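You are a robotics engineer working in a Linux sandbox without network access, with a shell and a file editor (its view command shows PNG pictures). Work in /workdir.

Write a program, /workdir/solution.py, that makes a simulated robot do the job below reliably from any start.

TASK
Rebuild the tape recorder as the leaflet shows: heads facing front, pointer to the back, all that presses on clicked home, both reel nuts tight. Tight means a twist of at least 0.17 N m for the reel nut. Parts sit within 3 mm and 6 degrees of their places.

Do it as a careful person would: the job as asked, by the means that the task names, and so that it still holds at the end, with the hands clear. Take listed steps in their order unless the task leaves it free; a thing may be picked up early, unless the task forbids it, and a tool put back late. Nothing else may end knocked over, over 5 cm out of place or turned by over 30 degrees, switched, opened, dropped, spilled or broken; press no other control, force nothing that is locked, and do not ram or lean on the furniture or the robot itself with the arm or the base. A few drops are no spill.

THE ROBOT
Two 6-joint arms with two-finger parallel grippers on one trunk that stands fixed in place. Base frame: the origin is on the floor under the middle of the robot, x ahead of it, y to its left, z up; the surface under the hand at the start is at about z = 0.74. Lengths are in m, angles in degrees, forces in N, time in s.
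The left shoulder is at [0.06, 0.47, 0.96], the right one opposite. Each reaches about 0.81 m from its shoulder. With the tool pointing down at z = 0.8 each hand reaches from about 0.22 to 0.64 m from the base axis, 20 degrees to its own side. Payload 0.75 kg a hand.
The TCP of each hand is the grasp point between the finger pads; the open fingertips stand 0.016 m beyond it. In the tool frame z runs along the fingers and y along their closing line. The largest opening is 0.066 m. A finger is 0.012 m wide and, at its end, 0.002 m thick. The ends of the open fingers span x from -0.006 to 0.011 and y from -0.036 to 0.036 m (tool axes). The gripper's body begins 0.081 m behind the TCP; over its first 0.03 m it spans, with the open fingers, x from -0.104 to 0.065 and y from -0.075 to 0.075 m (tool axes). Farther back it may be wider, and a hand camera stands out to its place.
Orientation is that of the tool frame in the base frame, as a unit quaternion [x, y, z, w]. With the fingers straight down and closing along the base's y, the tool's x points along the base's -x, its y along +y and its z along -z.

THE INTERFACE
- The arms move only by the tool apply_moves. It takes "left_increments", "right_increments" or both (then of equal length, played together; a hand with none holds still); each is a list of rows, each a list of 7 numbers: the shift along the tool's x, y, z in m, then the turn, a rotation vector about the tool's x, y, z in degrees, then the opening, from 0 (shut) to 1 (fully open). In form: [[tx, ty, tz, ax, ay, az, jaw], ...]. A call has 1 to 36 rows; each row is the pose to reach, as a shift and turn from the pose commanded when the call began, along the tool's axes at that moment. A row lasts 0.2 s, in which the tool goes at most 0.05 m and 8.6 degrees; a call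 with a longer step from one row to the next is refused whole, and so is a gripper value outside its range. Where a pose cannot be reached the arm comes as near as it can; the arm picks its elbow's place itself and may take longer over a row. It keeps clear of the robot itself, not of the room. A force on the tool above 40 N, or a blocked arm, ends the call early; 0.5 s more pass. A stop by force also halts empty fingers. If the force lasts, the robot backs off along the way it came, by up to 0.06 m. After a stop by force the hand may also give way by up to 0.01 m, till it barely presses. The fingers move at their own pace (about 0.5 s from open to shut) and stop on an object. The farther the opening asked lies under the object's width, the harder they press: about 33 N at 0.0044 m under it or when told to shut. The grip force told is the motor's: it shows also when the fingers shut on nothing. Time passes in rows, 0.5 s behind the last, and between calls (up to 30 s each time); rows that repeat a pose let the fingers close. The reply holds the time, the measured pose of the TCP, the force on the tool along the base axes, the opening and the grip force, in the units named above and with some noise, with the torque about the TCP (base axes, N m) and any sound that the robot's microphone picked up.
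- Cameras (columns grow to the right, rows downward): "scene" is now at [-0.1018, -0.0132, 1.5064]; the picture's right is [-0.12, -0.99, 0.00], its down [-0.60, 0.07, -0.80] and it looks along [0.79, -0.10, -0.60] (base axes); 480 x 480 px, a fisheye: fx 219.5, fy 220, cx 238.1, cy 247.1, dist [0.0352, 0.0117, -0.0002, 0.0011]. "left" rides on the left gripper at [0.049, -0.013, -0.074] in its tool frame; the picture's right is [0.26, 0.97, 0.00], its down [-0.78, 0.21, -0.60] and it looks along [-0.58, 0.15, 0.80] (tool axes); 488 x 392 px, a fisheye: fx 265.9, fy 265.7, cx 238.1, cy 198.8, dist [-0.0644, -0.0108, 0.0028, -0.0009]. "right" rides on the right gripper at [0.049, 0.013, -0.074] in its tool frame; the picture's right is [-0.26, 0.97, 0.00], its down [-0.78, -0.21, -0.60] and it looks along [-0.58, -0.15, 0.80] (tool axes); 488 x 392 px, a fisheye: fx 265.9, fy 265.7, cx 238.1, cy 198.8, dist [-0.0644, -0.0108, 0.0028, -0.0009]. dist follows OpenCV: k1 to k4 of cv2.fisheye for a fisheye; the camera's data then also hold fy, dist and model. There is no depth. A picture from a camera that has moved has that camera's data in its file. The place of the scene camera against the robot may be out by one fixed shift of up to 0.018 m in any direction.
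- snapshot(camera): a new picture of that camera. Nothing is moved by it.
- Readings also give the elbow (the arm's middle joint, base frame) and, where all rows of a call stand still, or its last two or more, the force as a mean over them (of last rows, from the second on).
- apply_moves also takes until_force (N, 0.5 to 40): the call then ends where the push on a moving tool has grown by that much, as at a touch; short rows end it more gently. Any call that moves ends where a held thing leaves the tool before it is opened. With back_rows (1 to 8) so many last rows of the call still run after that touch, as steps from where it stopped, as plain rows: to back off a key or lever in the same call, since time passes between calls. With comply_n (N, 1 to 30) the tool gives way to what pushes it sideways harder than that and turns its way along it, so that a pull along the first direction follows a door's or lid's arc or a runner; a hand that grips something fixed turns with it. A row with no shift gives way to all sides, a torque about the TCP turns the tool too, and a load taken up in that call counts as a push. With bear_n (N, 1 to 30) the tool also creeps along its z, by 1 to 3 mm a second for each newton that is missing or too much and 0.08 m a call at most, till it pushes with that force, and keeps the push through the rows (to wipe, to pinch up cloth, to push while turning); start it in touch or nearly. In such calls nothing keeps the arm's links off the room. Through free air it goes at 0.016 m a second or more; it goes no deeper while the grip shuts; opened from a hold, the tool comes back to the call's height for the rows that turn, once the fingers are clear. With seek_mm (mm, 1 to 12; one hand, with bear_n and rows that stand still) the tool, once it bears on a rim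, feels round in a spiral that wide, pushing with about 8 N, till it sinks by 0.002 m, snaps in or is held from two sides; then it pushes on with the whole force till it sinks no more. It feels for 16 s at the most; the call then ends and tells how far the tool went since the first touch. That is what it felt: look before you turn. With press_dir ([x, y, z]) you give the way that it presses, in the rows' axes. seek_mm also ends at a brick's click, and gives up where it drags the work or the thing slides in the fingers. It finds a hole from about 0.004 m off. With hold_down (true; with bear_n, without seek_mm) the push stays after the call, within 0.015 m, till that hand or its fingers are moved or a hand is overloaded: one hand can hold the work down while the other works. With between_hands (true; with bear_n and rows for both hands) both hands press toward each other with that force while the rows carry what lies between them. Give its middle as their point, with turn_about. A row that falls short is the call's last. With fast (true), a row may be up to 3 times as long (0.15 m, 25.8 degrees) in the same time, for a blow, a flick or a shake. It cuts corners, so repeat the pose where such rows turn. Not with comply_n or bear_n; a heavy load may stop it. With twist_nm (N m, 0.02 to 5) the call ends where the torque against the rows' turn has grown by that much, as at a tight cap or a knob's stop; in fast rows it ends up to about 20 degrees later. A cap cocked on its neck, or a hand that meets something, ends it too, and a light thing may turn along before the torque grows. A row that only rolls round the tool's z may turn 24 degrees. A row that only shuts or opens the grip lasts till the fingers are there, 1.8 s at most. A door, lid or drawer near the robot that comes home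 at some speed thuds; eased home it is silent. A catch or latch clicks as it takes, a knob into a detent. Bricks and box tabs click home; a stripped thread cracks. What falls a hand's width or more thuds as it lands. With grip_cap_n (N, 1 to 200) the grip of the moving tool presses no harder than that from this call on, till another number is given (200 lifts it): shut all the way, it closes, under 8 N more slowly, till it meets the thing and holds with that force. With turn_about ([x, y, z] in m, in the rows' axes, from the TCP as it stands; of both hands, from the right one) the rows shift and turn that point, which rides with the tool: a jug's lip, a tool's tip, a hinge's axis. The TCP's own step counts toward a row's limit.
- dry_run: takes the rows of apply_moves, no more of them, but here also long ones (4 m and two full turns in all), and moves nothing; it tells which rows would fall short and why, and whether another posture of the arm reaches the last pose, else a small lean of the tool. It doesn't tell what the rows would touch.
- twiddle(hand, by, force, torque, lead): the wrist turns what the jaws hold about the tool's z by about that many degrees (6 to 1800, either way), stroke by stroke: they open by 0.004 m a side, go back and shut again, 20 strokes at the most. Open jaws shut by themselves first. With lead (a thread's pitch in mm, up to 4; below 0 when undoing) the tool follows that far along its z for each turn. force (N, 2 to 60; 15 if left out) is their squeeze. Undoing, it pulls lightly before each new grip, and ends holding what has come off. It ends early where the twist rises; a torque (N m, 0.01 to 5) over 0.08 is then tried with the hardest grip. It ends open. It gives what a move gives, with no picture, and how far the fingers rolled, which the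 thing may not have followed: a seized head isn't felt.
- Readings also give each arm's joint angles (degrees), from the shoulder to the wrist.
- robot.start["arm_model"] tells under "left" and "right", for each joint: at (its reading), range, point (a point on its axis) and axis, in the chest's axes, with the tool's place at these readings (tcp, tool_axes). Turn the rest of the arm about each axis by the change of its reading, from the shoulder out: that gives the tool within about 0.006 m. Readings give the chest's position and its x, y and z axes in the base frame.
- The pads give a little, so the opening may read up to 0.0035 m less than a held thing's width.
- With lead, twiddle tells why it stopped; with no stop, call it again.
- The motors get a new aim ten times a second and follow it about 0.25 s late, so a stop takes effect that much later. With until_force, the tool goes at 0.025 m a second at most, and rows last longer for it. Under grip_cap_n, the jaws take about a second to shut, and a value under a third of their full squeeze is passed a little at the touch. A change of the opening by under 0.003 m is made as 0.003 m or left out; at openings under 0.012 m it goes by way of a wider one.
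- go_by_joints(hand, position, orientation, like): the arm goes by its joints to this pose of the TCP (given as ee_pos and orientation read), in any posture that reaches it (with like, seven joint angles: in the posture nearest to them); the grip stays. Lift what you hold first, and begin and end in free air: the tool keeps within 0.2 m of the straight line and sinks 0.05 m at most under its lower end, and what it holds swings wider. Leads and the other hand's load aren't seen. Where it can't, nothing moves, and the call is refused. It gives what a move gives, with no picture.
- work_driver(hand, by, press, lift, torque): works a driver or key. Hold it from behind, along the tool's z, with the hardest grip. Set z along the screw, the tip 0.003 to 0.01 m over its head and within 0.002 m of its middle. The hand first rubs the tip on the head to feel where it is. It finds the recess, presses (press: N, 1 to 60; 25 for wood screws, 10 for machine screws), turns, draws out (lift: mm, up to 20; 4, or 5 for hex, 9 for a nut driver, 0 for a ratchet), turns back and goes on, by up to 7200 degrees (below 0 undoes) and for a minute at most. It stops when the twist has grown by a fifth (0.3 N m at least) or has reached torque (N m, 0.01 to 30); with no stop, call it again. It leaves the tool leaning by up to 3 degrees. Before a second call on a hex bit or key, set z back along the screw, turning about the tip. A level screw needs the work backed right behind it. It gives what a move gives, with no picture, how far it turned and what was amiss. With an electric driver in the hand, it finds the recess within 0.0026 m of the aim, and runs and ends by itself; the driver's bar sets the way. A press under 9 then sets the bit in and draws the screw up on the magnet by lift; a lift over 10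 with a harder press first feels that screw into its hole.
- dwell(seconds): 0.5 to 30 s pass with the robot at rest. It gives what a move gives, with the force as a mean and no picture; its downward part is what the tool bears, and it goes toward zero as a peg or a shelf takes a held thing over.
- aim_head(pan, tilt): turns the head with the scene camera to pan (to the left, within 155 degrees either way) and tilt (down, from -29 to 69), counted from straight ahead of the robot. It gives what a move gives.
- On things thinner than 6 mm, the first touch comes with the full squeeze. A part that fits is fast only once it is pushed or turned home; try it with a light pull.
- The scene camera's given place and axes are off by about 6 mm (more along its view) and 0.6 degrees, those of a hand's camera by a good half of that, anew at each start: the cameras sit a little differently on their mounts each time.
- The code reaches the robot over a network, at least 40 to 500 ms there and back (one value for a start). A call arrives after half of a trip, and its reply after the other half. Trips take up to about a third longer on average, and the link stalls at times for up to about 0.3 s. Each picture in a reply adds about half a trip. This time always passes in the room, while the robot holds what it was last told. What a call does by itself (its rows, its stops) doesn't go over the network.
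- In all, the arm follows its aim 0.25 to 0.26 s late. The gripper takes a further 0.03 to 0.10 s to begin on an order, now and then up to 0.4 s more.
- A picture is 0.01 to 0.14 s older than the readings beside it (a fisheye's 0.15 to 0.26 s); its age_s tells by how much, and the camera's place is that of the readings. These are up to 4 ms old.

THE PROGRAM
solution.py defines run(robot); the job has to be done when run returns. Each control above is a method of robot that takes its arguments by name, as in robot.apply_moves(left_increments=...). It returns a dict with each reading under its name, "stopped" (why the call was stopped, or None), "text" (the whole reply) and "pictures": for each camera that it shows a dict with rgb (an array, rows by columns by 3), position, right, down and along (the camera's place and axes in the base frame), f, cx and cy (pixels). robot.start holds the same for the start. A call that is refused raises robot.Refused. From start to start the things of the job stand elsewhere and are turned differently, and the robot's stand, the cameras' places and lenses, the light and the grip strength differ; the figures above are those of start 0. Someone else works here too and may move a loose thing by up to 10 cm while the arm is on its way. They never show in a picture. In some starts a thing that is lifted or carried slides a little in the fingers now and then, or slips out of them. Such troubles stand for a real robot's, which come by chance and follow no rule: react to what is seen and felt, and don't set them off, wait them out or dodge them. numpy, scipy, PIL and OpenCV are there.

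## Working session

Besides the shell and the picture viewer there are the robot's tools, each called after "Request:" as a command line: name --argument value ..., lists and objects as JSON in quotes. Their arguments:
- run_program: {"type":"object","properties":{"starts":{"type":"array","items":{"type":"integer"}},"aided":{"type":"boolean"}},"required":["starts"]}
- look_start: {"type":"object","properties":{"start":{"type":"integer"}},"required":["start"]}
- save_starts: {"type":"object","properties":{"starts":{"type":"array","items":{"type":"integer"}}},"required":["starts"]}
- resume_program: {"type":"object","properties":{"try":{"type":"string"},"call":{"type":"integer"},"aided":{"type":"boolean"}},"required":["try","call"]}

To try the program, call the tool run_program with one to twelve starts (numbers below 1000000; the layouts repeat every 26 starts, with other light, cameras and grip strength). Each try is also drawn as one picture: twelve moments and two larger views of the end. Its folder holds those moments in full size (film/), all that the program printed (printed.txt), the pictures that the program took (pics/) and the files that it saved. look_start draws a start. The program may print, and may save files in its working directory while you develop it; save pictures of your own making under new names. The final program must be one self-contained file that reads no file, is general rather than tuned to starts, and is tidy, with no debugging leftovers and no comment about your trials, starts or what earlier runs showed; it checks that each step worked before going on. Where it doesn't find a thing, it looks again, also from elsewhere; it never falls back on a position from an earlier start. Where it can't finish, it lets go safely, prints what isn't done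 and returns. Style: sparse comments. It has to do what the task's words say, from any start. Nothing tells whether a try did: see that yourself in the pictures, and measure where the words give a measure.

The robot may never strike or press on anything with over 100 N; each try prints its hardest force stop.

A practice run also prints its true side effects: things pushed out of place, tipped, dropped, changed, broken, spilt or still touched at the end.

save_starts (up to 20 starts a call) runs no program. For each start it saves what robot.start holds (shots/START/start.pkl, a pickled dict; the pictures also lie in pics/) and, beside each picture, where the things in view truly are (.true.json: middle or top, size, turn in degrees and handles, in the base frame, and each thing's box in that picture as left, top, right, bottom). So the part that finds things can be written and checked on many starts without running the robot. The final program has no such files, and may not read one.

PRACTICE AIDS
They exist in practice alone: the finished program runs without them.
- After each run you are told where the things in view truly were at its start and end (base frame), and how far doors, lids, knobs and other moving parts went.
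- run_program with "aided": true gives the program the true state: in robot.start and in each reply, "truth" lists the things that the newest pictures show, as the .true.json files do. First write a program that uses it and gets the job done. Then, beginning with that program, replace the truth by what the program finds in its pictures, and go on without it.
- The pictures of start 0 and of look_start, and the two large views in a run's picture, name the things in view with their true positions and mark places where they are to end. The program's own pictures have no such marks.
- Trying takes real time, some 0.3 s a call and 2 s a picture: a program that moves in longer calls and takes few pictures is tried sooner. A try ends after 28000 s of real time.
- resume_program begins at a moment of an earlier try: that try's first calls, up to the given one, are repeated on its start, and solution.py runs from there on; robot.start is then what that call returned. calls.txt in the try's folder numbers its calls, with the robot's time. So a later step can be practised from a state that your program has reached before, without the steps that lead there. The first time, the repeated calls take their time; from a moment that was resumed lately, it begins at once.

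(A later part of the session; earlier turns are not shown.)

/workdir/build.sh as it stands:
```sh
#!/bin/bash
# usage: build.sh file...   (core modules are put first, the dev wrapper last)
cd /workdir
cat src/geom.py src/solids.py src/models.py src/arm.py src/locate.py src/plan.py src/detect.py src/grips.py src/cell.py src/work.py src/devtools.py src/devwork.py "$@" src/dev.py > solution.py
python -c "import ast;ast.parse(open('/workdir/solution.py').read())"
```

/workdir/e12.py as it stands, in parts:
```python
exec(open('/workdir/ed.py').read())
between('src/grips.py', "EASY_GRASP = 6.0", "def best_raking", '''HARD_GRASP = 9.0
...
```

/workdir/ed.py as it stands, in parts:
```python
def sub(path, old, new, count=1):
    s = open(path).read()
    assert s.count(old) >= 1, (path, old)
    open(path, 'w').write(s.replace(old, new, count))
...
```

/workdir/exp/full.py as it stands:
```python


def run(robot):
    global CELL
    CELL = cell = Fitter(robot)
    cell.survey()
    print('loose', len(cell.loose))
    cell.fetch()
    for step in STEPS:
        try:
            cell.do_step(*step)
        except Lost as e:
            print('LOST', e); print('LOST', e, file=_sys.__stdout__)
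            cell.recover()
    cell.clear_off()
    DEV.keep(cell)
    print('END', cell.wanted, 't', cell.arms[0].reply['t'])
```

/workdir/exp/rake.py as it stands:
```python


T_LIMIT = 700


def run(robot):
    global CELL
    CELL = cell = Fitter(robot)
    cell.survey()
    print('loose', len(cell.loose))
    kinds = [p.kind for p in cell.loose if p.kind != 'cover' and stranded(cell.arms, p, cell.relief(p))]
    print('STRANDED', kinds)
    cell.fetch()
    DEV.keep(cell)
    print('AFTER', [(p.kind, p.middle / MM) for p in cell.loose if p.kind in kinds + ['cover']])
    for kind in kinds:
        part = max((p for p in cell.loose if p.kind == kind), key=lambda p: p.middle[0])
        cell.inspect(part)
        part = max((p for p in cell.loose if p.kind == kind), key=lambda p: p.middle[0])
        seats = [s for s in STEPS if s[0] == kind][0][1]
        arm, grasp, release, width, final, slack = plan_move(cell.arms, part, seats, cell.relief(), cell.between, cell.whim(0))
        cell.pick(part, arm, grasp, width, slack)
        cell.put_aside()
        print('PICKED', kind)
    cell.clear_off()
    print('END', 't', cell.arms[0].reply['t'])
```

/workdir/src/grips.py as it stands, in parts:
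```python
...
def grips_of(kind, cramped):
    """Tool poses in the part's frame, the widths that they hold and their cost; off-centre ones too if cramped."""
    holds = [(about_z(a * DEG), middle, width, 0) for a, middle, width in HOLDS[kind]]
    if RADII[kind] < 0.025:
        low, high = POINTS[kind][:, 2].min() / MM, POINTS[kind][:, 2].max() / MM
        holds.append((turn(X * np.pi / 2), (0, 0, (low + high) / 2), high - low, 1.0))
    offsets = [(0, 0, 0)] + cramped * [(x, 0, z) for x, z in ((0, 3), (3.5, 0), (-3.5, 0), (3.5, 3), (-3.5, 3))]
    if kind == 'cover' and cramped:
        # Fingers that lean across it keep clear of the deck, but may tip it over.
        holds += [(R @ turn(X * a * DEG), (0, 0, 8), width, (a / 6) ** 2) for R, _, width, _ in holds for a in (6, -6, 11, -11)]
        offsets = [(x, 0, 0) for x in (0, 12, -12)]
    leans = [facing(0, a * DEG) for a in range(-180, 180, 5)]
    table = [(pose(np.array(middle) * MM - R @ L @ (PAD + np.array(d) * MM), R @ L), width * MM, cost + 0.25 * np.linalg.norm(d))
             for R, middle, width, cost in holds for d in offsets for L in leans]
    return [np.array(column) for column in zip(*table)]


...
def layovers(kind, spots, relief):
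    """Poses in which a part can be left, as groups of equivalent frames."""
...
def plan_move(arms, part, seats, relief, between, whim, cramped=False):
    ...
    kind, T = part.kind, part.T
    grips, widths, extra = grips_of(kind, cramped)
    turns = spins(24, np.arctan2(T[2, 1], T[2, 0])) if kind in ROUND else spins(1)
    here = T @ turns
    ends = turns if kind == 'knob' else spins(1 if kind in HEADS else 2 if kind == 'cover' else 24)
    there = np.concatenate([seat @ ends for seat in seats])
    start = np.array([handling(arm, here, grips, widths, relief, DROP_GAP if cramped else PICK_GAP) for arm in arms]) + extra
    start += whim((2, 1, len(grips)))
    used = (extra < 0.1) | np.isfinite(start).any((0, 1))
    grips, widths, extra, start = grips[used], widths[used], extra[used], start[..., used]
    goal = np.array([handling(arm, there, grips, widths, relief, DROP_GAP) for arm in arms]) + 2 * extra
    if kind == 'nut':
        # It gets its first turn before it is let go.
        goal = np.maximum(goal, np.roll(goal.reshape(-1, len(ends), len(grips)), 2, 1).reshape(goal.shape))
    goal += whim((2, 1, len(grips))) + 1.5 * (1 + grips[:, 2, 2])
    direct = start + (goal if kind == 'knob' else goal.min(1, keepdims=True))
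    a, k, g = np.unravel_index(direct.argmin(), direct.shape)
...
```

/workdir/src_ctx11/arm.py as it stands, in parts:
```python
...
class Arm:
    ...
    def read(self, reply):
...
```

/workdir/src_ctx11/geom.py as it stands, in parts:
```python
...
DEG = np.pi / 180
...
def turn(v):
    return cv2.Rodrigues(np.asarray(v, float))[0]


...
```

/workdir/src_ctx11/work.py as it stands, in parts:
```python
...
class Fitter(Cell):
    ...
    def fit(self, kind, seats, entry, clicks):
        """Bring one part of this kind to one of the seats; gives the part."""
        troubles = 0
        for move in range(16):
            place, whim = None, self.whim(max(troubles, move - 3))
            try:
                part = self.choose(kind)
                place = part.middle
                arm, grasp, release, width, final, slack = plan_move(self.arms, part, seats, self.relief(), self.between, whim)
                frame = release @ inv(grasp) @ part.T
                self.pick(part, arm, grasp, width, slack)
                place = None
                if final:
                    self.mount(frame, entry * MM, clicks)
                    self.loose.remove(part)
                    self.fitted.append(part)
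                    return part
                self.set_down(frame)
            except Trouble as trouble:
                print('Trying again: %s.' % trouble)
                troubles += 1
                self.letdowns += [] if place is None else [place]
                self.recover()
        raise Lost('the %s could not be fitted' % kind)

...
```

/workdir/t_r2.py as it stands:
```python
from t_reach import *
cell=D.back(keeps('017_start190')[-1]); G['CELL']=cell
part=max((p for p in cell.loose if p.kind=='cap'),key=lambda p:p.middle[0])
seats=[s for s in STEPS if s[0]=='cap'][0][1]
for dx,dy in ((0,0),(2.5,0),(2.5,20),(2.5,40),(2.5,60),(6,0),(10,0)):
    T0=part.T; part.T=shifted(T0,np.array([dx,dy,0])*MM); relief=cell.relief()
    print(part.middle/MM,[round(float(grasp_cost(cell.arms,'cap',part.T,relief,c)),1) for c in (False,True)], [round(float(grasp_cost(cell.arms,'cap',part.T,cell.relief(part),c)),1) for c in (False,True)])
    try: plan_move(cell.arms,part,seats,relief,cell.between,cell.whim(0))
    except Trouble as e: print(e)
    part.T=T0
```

```bash
cd /workdir && cat > e13.py <<'EOF'
exec(open('/workdir/ed.py').read())
g='/workdir/src/grips.py'
sub(g,"""        holds += [(R @ turn(X * a * DEG), (0, 0, 8), width, (a / 6) ** 2) for R, _, width, _ in holds for a in (6, -6, 11, -11)]
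        offsets = [(x, 0, 0) for x in (0, 12, -12)]
""","""        holds = [(R @ turn(X * a * DEG), (0, y, 7.8), width, (a / 6) ** 2 + abs(y) / 25)
                 for R, _, width, _ in holds for a in (0, 6, -6, 11, -11) for y in (0, 35, -35)]
        offsets = offsets[:1]
""")
sub(g,"used = (extra < 0.1) |","used = (extra < 0.8) |")
EOF
python e13.py && ./build.sh exp/rake.py && time timeout 300 python -u t_r2.py 2>&1 | cut -c1-200; cat t_case.py | head -40
```

```text
[145.6 205.8  -6.6] [inf, 1.7] [inf, 1.6]
   plan cap cost 13.3 left rest w 15 [149 206  -7] hd 4 lean +10 -> [-162  337    5] hd -120 lean +10 cramped
[148.1 205.8  -6.6] [1.9, 1.5] [1.9, 1.2]
   plan cap cost 13.2 left rest w 15 [148 206  -5] hd 4 lean +10 -> [-160  340    7] hd -120 lean +10 cramped
[148.1 225.8  -6.6] [1.5, 1.5] [1.5, 1.1]
   plan cap cost 13.0 left rest w 15 [148 226  -8] hd 4 lean +0 -> [-160  340    4] hd 0 lean +0 cramped
[148.1 245.8  -6.6] [1.2, 1.2] [1.2, 1.1]
   plan cap cost 12.8 left rest w 15 [148 246  -8] hd 4 lean +0 -> [-160  340    4] hd 0 lean +0 cramped
[148.1 265.8  -6.6] [1.1, 1.1] [1.1, 1.1]
   plan cap cost 12.6 left rest w 15 [148 266  -8] hd 4 lean +0 -> [-160  340    4] hd 0 lean +0 cramped
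[151.6 205.8  -6.6] [0.4, 0.8] [0.4, 0.4]
   plan cap cost 12.5 left rest w 15 [152 206  -8] hd -175 lean -5 -> [-160  340    4] hd 0 lean -4 cramped
[155.6 205.8  -6.6] [0.3, 0.9] [0.3, 0.3]
   plan cap cost 12.5 left rest w 15 [156 206  -8] hd 4 lean +10 -> [-160  340    4] hd -120 lean +10 cramped
import sys,glob,time
from lib import *
from multiprocessing import Pool
def view_of(rec):
    n,pic,info=rec; v=View(pic); v.T=info['T'].copy(); v.n=n; v.info=info
    v.riders=[(s,inv(info['mount'])@T) for s,T in fingers(info['opening'])]
    return v
def setup(g,sel):
    vs=[view_of(r) for r in g['views'][sel]]
    parts=vs[0].info['parts']
    fitted=[(k,T) for k,T in parts if T[2,3]>.068 and T[2,2]>.99]
    loose=[(k,T) for k,T in parts if T[2,3]<.068 and np.linalg.norm(apply(T,MIDDLES[k])-g['c'])>.015]
    sights=[Sight(v,[(LEAFLET,vs[0].info['leaflet'])]+[(BULKS[k],T) for k,T in fitted]) for v in vs]
    for s in sights:
        for k,T in loose: s.explain(k,T)
    wanted=Counter(k for k,seats,_,_ in STEPS for _ in seats)-Counter(k for k,T in fitted)
    return sights,sorted(wanted)
def line(o,g):
    w,T,k=o; P=POINTS[k]; c=apply(T,(P.min(0)+P.max(0))/2)
    return '%s %.0f t%.0f z%.0f h%.0f'%(k,w,angle(T[:3,2],Z)/DEG,c[2]/MM,np.arctan2(T[1,2],T[0,2])/DEG if abs(T[2,2])<.97 else np.arctan2(T[1,0],T[0,0])/DEG)
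def one(job):
    f,sel=job
    g=pickle.load(open(f,'rb')); t0=time.time()
    sights,kinds=setup(g,sel); p=g['c']+[.001,-.001,0]
    opts=examine(best_sights(sights,p),p,kinds)
    t=g['truth']; head='%s%s %s %s t%.0f y%.0f:'%(f[6:-4],[sel.start,sel.stop],g['kind'],(g['c']/MM).round().astype(int),t['tilt'],t['yaw'])
    if not opts: return 'BAD '+head+' nothing'
    part=Part(opts); P=POINTS[part.kind]; c=apply(part.T,(P.min(0)+P.max(0))/2)
    dt=part.tilt/DEG-t['tilt']
    if part.kind in SYMMETRIC: dt=min(abs(dt),abs(180-part.tilt/DEG-t['tilt']))
    ok=part.kind==g['kind'] and abs(dt)<12 and np.linalg.norm(c-g['c'])<.003 and part.evidence>PLAUSIBLE
    return ('ok  ' if ok and part.lead>200 else 'weak' if ok else 'BAD ')+head+' lead %.0f err %s | '%(part.lead,((c-g['c'])/MM).round(1))+' | '.join(line(o,g) for o in opts[:NOPT])+' %.0fs'%(time.time()-t0)
NOPT=4
if __name__=='__main__':
    jobs=[]
    for f in sorted(glob.glob('cases/*.pkl')):
        g=pickle.load(open(f,'rb'))
        hard=g['truth']['tilt']>5 or g['c'][2]<0 or outward(g['c'])[1]>-.012
        if sys.argv[1]=='all' or (sys.argv[1]=='hard' and hard) or any(a in f for a in sys.argv[1:]):
            jobs+=[(f,slice(i,i+2)) for i in range(0,min(len(g['views']),6)-1,2)]
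real	0m18.799s
user	0m18.841s
sys	0m0.160s
```

```bash
cd /workdir && grep -h -B1 "not where it was" runs/01[46]_start*/out.txt | grep sighted | sed 's/.*\] \([a-z ]*\) at/\1 at/' | cut -c1-150; for d in runs/01[46]_start*; do echo -n "$d: "; grep "Trying again\|Looking where\|LOST" $d/out.txt | sed 's/Trying again: //; s/the //g' | sort | uniq -c | awk '{$1=$1};1' | tr '\n' ';' | cut -c1-330; echo; done
```

```text
cap at [-207.8   -2.8   -6.6] yaw -0 tilt 0 TRUE off [-0.7 -0.2  2.3] yaw 171 tilt 86
guide roller at [-208.1 -279.8   -1.8] yaw 178 tilt 90 TRUE off [-0.4  0.8  0.5] yaw -180 tilt 90
cap at [-100.3 -300.     5. ] yaw 1 tilt 0 TRUE off [1.8 2.  1.7] yaw -90 tilt 86
cap at [ -99.8 -299.9    5. ] yaw -1 tilt 0 TRUE off [1.3 1.9 1.7] yaw -90 tilt 86
cap at [ -99.9 -300.2    5. ] yaw -0 tilt 0 TRUE off [1.4 2.2 1.7] yaw -90 tilt 86
red reel at [ 64.5 321.   15.9] yaw 98 tilt 0 TRUE off [3.  3.  3.8] yaw -19 tilt 17
red reel at [ 67.  326.3  15. ] yaw 104 tilt 0 TRUE off [ 0.5 -2.3  4.7] yaw -19 tilt 17
red reel at [ 66.9 325.5  15. ] yaw -18 tilt 0 TRUE off [ 0.6 -1.5  4.7] yaw -19 tilt 17
red reel at [ 66.8 325.4  14.9] yaw 102 tilt 0 TRUE off [ 0.7 -1.4  4.8] yaw -19 tilt 17
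red reel at [ 66.5 326.4  15.2] yaw 101 tilt 0 TRUE off [ 1.  -2.4  4.5] yaw -19 tilt 17
red reel at [ 66.5 326.5  15.2] yaw 101 tilt 0 TRUE off [ 1.  -2.5  4.5] yaw -19 tilt 17
red reel at [ 66.9 325.5  15.1] yaw -18 tilt 0 TRUE off [ 0.6 -1.5  4.6] yaw -19 tilt 17
red reel at [ 66.6 326.3  15.3] yaw 101 tilt 0 TRUE off [ 0.9 -2.3  4.4] yaw -19 tilt 17
red reel at [ 67.  325.3  15.6] yaw -15 tilt 0 TRUE off [ 0.5 -1.3  4.1] yaw -19 tilt 17
red reel at [ 64.5 327.    5.1] yaw 99 tilt 0 TRUE off [ 3.  -3.  14.6] yaw -19 tilt 17
red reel at [ 67.  325.5  14.9] yaw 102 tilt 0 TRUE off [ 0.5 -1.5  4.8] yaw -19 tilt 17
red reel at [ 66.9 325.5  15.1] yaw -20 tilt 0 TRUE off [ 0.6 -1.5  4.6] yaw -19 tilt 17
red reel at [ 66.4 324.9  15.2] yaw -17 tilt 0 TRUE off [ 1.1 -0.9  4.5] yaw -19 tilt 17
red reel at [ 66.8 325.2   5.4] yaw -17 tilt 0 TRUE off [ 0.7 -1.2 14.3] yaw -19 tilt 17
red reel at [ 67.  325.   15.1] yaw 102 tilt 0 TRUE off [ 0.5 -1.   4.6] yaw -19 tilt 17
platform at [ -68.8 -233.3    6.2] yaw 1 tilt 0 TRUE off [93.3 23.3 -0.5] yaw -67 tilt 0
silver reel at [  50.5 -313.9   15.1] yaw 45 tilt 0 TRUE off [-2.  -0.1  2.6] yaw 40 tilt 14
silver reel at [  49.2 -314.5   15.7] yaw 42 tilt 0 TRUE off [-0.7  0.5  2. ] yaw 40 tilt 14
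silver reel at [  46.  -314.2   14.9] yaw 41 tilt 0 TRUE off [2.5 0.2 2.8] yaw 40 tilt 14
silver reel at [  46.1 -313.4   15.2] yaw 39 tilt 0 TRUE off [ 2.4 -0.6  2.5] yaw 40 tilt 14
silver reel at [  46.1 -314.3   14.9] yaw 41 tilt 0 TRUE off [2.4 0.3 2.8] yaw 40 tilt 14
silver reel at [  46.7 -316.2   15.1] yaw 38 tilt 0 TRUE off [1.8 2.2 2.6] yaw 40 tilt 14
silver reel at [  46.4 -312.4   15. ] yaw 38 tilt 0 TRUE off [ 2.1 -1.6  2.7] yaw 40 tilt 14
silver reel at [  49.3 -313.8   15. ] yaw 43 tilt 0 TRUE off [-0.8 -0.2  2.7] yaw 40 tilt 14
silver reel at [  45.9 -314.3   14.6] yaw 41 tilt 0 TRUE off [2.6 0.3 3.1] yaw 40 tilt 14
runs/014_start104: 
runs/014_start106: 1 cap is not where it was.;

runs/014_start110: 1 LOST nut cannot be made out;1 nut is not on its post.;

runs/014_start115: 1 cap does not go onto its post.;1 fingers did not get round nut.;1 fingers did not get round pinch roller.;

runs/014_start117: 2 fingers did not get round nut.;

runs/014_start121: 1 LOST guide roller cannot be made out;2 fingers did not get round nut.;1 guide roller is not where it was.;

runs/014_start131: 
runs/014_start133: 1 fingers did not get round cap.;1 fingers did not get round nut.;

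runs/014_start138: 1 LOST cap could not be fitted;1 LOST knob cannot be made out;1 knob is not on its post.;16 no hand can take cap to its place.;

runs/014_start142: 1 LOST cap cannot be made out;1 cap does not go onto its post.;3 cap is not where it was.;1 fingers did not get round nut.;1 nut does not get tight.;1 platform does not go home.;

runs/014_start144: 1 part slipped out of fingers.;

runs/014_start149: 1 fingers did not get hold of nut.;1 part slipped out of fingers.;

runs/016_start160: 1 LOST red reel could not be fitted;1 part slipped out of fingers.;15 red reel is not where it was.;

runs/016_start161: 1 LOST platform could not be fitted;1 left hand cannot reach its goal.;16 no hand can take platform to its place.;

runs/016_start162: 1 part slipped out of fingers.;

runs/016_start163: 1 fingers did not get hold of nut.;1 platform is not where it was.;

runs/016_start165: 1 LOST nut cannot be made out;6 nut does not go onto its post.;

runs/016_start166: 1 LOST pinch roller cannot be made out;3 no hand can take pinch roller to its place.;1 part slipped out of fingers.;9 silver reel is not where it was.;

runs/016_start167: 1 right hand cannot reach its goal.;

runs/016_start168: 
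runs/016_start170: 1 part slipped out of fingers.;

runs/016_start171: 1 LOST knob cannot be made out;3 no hand can take knob to its place.;

runs/016_start172: 
runs/016_start174: 1 LOST nut cannot be made out;1 nut is not on its post.;
```

```bash
cd /workdir && ./build.sh exp/full.py
(timeout 500 python -u fake2.py 8 > o1.txt 2>&1 &) ; timeout 500 python -u fake2.py 2 > o2.txt 2>&1; sleep 5; for f in o1.txt o2.txt; do grep "plan\|Trying\|LOST\|END\|rake\|Error" $f | cut -c1-150 | head -30; echo; done
```

```text
LOST the cap could not be fitted
LOST a nut could not be tightened
```

```bash
cd /workdir && cat fake2.py | head -80; tail -5 o1.txt o2.txt; ps aux | grep fake2 | head
```

```text
"""Kinematic stand-in with rendered pictures and trivial grasping, for plain bugs."""
import pickle, sys, os, numpy as np, time, cv2
from fake import Fake
G={}; exec(open('/workdir/solution.py').read(),G); globals().update({k:G[k] for k in 'pose inv apply cast View BENCH LEAFLET SHAPES MIDDLES PAINTS PAD fingers HOLDS Z gap'.split()})
class Fake2(Fake):
    def __init__(self,s):
        Fake.__init__(self,s,G)
        self.parts=[[o[0][2],o[0][1].copy()] for o in pickle.load(open('/workdir/found.pkl','rb'))[s]]
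        self.leaf=pickle.load(open('/workdir/leaf.pkl','rb'))[s]; self.held={}; self.k=0
    def apply_moves(self,**kw):
        Fake.apply_moves(self,**kw)
        for h,a in self.arms.items():
            if h+'_increments' not in kw: continue
            T=a.place(a.q)
            if a.opening==0 and h not in self.held:
                p=min(self.parts,key=lambda p:np.linalg.norm(apply(p[1],MIDDLES[p[0]])-apply(T,PAD)))
                if np.linalg.norm(apply(p[1],MIDDLES[p[0]])-apply(T,PAD))<.012 and len(kw[h+'_increments'])==1:
                    H=inv(T)@p[1]; w=min(HOLDS[p[0]],key=lambda o:abs(np.cos(np.radians(o[0]))*H[1,0]+np.sin(np.radians(o[0]))*H[1,1]))[2]
                    self.held[h]=(p,H,w*1e-3-.0007)
            if h in self.held:
                p,H,w=self.held[h]
                if a.opening>w: del self.held[h]
                else: p[1]=T@H; a.opening=w
        r=self.reply(); self.k+=1
        if self.k%7==0: r['heard']='snap'
        return r
    def snapshot(self,camera):
        r=Fake.snapshot(self,camera); a=self.arms[camera]; v=View(r['pictures'][camera]); T=a.place(a.q); v.T=T@a.mount
        uv=np.stack(np.meshgrid(np.arange(488),np.arange(392)),-1).reshape(-1,2)
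        _,sh,p,_=cast(v.T[:3,3],v.rays(uv),[(BENCH,np.eye(4)),(LEAFLET,self.leaf)]+[(SHAPES[k],P) for k,P in self.parts]+[(s,T@F) for s,F in fingers(a.opening)])
        r['pictures'][camera]['rgb']=cv2.GaussianBlur((PAINTS[p,:3]*np.exp(-.7*sh[:,None])).reshape(392,488,3).clip(0,255).astype(np.uint8),(0,0),.6)
        return r
s=int(sys.argv[1]); os.makedirs('/tmp/fk_start%d'%s,exist_ok=True); os.chdir('/tmp/fk_start%d'%s)
f=Fake2(s%26)
for h,a in f.arms.items():
    a.find_mount(View(f.start['pictures'][h])); f.start['pictures'][h]=f.snapshot(h)['pictures'][h]
G['run'](f); print('sim t',f.t)
agent    10675  0.0  0.0   4320  2656 ?        S    22:12   0:00 grep fake2tail: option used in invalid context -- 5
```

```bash
cd /workdir && for f in o1.txt o2.txt; do tail -n 4 $f | cut -c1-200; done; for s in 8 2; do grep "plan\|Trying\|LOST\|END\|rake\|Error" /tmp/fk_start$s/out.txt | cut -c1-150 | uniq -c | head -42; echo; done
```

```text
LOST the cap could not be fitted
LOST a nut could not be tightened
real 404 cpu 412 calls 1042 rss 467
sim t 2336.9000000000005
      1    rake goals [(np.float64(0.21), np.float64(4.744090123711804)), (np.float64(-0.19), np.float64(inf))] cost here [7.1 6.8 8.  8.4 inf inf inf inf] el
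      1 Trying again: the fingers did not get hold of the cover.
      1    rake goals [(np.float64(0.21), np.float64(4.743998382835785)), (np.float64(-0.19), np.float64(inf))] cost here [7.3 7.2 8.3 8.4 inf inf inf inf] el
      1 Trying again: the fingers did not get hold of the cover.
      1    rake goals [(np.float64(0.21), np.float64(4.743973258483298)), (np.float64(-0.19), np.float64(inf))] cost here [7.8 7.2 8.2 8.8 inf inf inf inf] el
      1 Trying again: the fingers did not get hold of the cover.
      1    rake goals [(np.float64(0.21), np.float64(4.74395248911377)), (np.float64(-0.19), np.float64(inf))] cost here [7.8 7.3 9.2 9.6 inf inf inf inf] els
      1 Trying again: the fingers did not get hold of the cover.
      1    rake goals [(np.float64(0.21), np.float64(4.743953608396046)), (np.float64(-0.19), np.float64(inf))] cost here [7.3 8.  8.8 8.9 inf inf inf inf] el
      1 Trying again: the fingers did not get hold of the cover.
      1    rake goals [(np.float64(0.21), np.float64(4.743957224551581)), (np.float64(-0.19), np.float64(inf))] cost here [8.2 7.5 9.2 9.1 inf inf inf inf] el
      1 Trying again: the fingers did not get hold of the cover.
      1    plan black head cost 0.1 left SEAT w 18 [-55 290  21] hd -89 lean -4 -> [-52  38  88] hd -90 lean -4 
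      1    plan red head cost 0.1 left SEAT w 15 [-53 253  21] hd 0 lean +0 -> [-50   8  88] hd 0 lean +0 
      1    plan blue head cost 0.1 left SEAT w 18 [-55 328  22] hd -87 lean -4 -> [-52 -22  88] hd -90 lean -4 
      1    plan cover cost 0.1 left SEAT w 37 [-120  340    7] hd 75 lean -5 -> [-52   8  94] hd -90 lean -4 
      1    plan pinch roller cost 1.4 right SEAT w 26 [-208 -223    3] hd 0 lean -8 -> [-68 -80  87] hd -165 lean -40 
      1    plan guide roller cost 0.5 right SEAT w 20 [ -37 -207    7] hd 41 lean +14 -> [ -30 -116   87] hd 45 lean +14 
      1    plan guide roller cost 0.4 left SEAT w 20 [-213  -17   -5] hd -171 lean +9 -> [-30 116  87] hd -30 lean +10 
      1 Trying again: no hand can take the cap to its place.
      1    plan cap cost 0.4 left SEAT w 15 [-187 -151    6] hd -65 lean +0 -> [-30 116 100] hd -30 lean +0 
      1    plan cap cost 0.5 right SEAT w 15 [-131 -314    6] hd 37 lean -14 -> [ -30 -116  100] hd -165 lean -14 
     16 Trying again: no hand can take the cap to its place.
      1 LOST the cap could not be fitted
      1    plan knob cost 3.6 left rest w 22 [-210  268    4] hd 0 lean -8 -> [-120  320   10] hd 45 lean -45 
      1    plan knob cost 0.1 left SEAT w 22 [-120  320   10] hd 44 lean +0 -> [-86 112  81] hd -76 lean +0 
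      1    plan platform cost 0.0 left SEAT w 52 [-161  130    7] hd -31 lean +0 -> [52 68 76] hd -30 lean +0 
      1    plan platform cost 2.7 right SEAT w 52 [ 131 -213    6] hd -152 lean -35 -> [ 52 -68  76] hd -120 lean -35 
      1    plan red reel cost 0.3 left SEAT w 56 [ 63 317  16] hd 39 lean +0 -> [50 69 88] hd -29 lean +0 
      1    plan silver reel cost 2.4 right SEAT w 44 [  64 -317   16] hd 140 lean -34 -> [ 51 -70  88] hd -120 lean -35 
      1    plan nut cost 1.6 left SEAT w 24 [-161 -272    9] hd 97 lean -25 -> [ 52  68 108] hd -120 lean -25 
      5 Trying again: the fingers did not get hold of the nut.
      1 LOST a nut could not be tightened
      1 END ['cap', 'nut', 'nut'] t 2336.9000000000005

      1    rake goals [(np.float64(0.27), np.float64(8.099571930918628)), (np.float64(-0.2438898271229392), np.float64(2.4074657357222176))] cost here [inf in
      1    plan cover cost 9.0 left rest w 37 [-149  157    8] hd 86 lean -35 -> [19 14 76] hd 74 lean -35 cramped
      1 Trying again: the fingers did not get hold of the cover.
      1    rake goals [(np.float64(0.27), np.float64(8.100450717917429)), (np.float64(-0.2438898271229392), np.float64(2.4074657357222176))] cost here [inf in
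      1    plan cover cost 9.4 left rest w 37 [-149  157    8] hd 86 lean -35 -> [19 14 76] hd 74 lean -35 cramped
      1 Trying again: the fingers did not get hold of the cover.
      1    rake goals [(np.float64(0.27), np.float64(8.101137963728712)), (np.float64(-0.2438898271229392), np.float64(2.4074657357222176))] cost here [inf in
      1    plan cover cost 9.9 left rest w 37 [-149  157    8] hd 86 lean -35 -> [19 14 76] hd 74 lean -35 cramped
      1 Trying again: the fingers did not get hold of the cover.
      1    rake goals [(np.float64(0.27), np.float64(8.101834891089199)), (np.float64(-0.2438898271229392), np.float64(2.4074657357222176))] cost here [inf in
      1    plan cover cost 10.6 left rest w 37 [-149  157    8] hd -93 lean +24 -> [10 35 76] hd -90 lean +25 cramped
      1 Trying again: the fingers did not get hold of the cover.
      1    rake goals [(np.float64(0.27), np.float64(8.10234587209795)), (np.float64(-0.2438898271229392), np.float64(2.4074657357222176))] cost here [inf inf
      1    plan cover cost 10.3 left rest w 37 [-149  157    8] hd -93 lean +25 -> [10 35 76] hd -90 lean +25 cramped
      1 Trying again: the fingers did not get hold of the cover.
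      1    rake goals [(np.float64(0.27), np.float64(8.102776466229354)), (np.float64(-0.2438898271229392), np.float64(2.4074657357222176))] cost here [inf in
      1    plan cover cost 10.9 left rest w 37 [-149  157    8] hd -93 lean +20 -> [10 35 76] hd -90 lean +19 cramped
      1 Trying again: the fingers did not get hold of the cover.
      1    plan black head cost 0.2 left SEAT w 18 [-55 291  22] hd -90 lean +4 -> [-52  38  88] hd -90 lean +4 
      1    plan red head cost 0.4 left SEAT w 18 [-54 253  20] hd 90 lean -9 -> [-52   8  88] hd 90 lean -10 
      1    plan blue head cost 0.8 left SEAT w 18 [-55 328  23] hd 91 lean -21 -> [-52 -22  88] hd 90 lean -19 
      1    plan cover cost 4.9 left rest w 37 [-150  157    8] hd 86 lean -19 -> [-102  350    8] hd 59 lean -19 cramped
      1 Trying again: the fingers did not get hold of the cover.
      1    plan cover cost 5.5 left rest w 37 [-150  157    8] hd -93 lean +20 -> [-111  286    8] hd 105 lean +19 cramped
      1 Trying again: the fingers did not get hold of the cover.
      1    plan cover cost 5.4 left rest w 37 [-149  157    8] hd 86 lean -20 -> [-111  354    8] hd 74 lean -19 cramped
      1 Trying again: the fingers did not get hold of the cover.
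      1    plan cover cost 6.6 left rest w 37 [-149  157    8] hd -93 lean +19 -> [-120  285    8] hd 89 lean +19 cramped
      1 Trying again: the fingers did not get hold of the cover.
      1    plan cover cost 5.6 left rest w 37 [-149  157    8] hd 86 lean -25 -> [-129  286    8] hd -105 lean -25 cramped
      1 Trying again: the fingers did not get hold of the cover.
      1    plan cover cost 6.2 left rest w 37 [-150  157    8] hd 86 lean -25 -> [-102  350    8] hd 59 lean -25 cramped
      1 Trying again: the fingers did not get hold of the cover.
      1    plan cover cost 6.3 left rest w 37 [-149  157    8] hd 86 lean -24 -> [-137  290    8] hd -120 lean -25 cramped
      1 Trying again: the fingers did not get hold of the cover.
      1    plan cover cost 6.8 left SEAT w 37 [-150  157    8] hd 86 lean -25 -> [-52  43  94] hd 90 lean -25 cramped
      1 Trying again: the fingers did not get hold of the cover.
      1    plan cover cost 6.1 left rest w 37 [-150  157    8] hd 86 lean -25 -> [-129  286    8] hd -105 lean -25 cramped
      1 Trying again: the fingers did not get hold of the cover.
      1    plan cover cost 6.4 left rest w 37 [-149  157    8] hd 86 lean -24 -> [-137  290    8] hd -120 lean -25 cramped
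      1 Trying again: the fingers did not get hold of the cover.
      1    plan cover cost 7.8 left SEAT w 37 [-150  157    8] hd -93 lean +20 -> [-52  43  94] hd -90 lean +19 cramped
```

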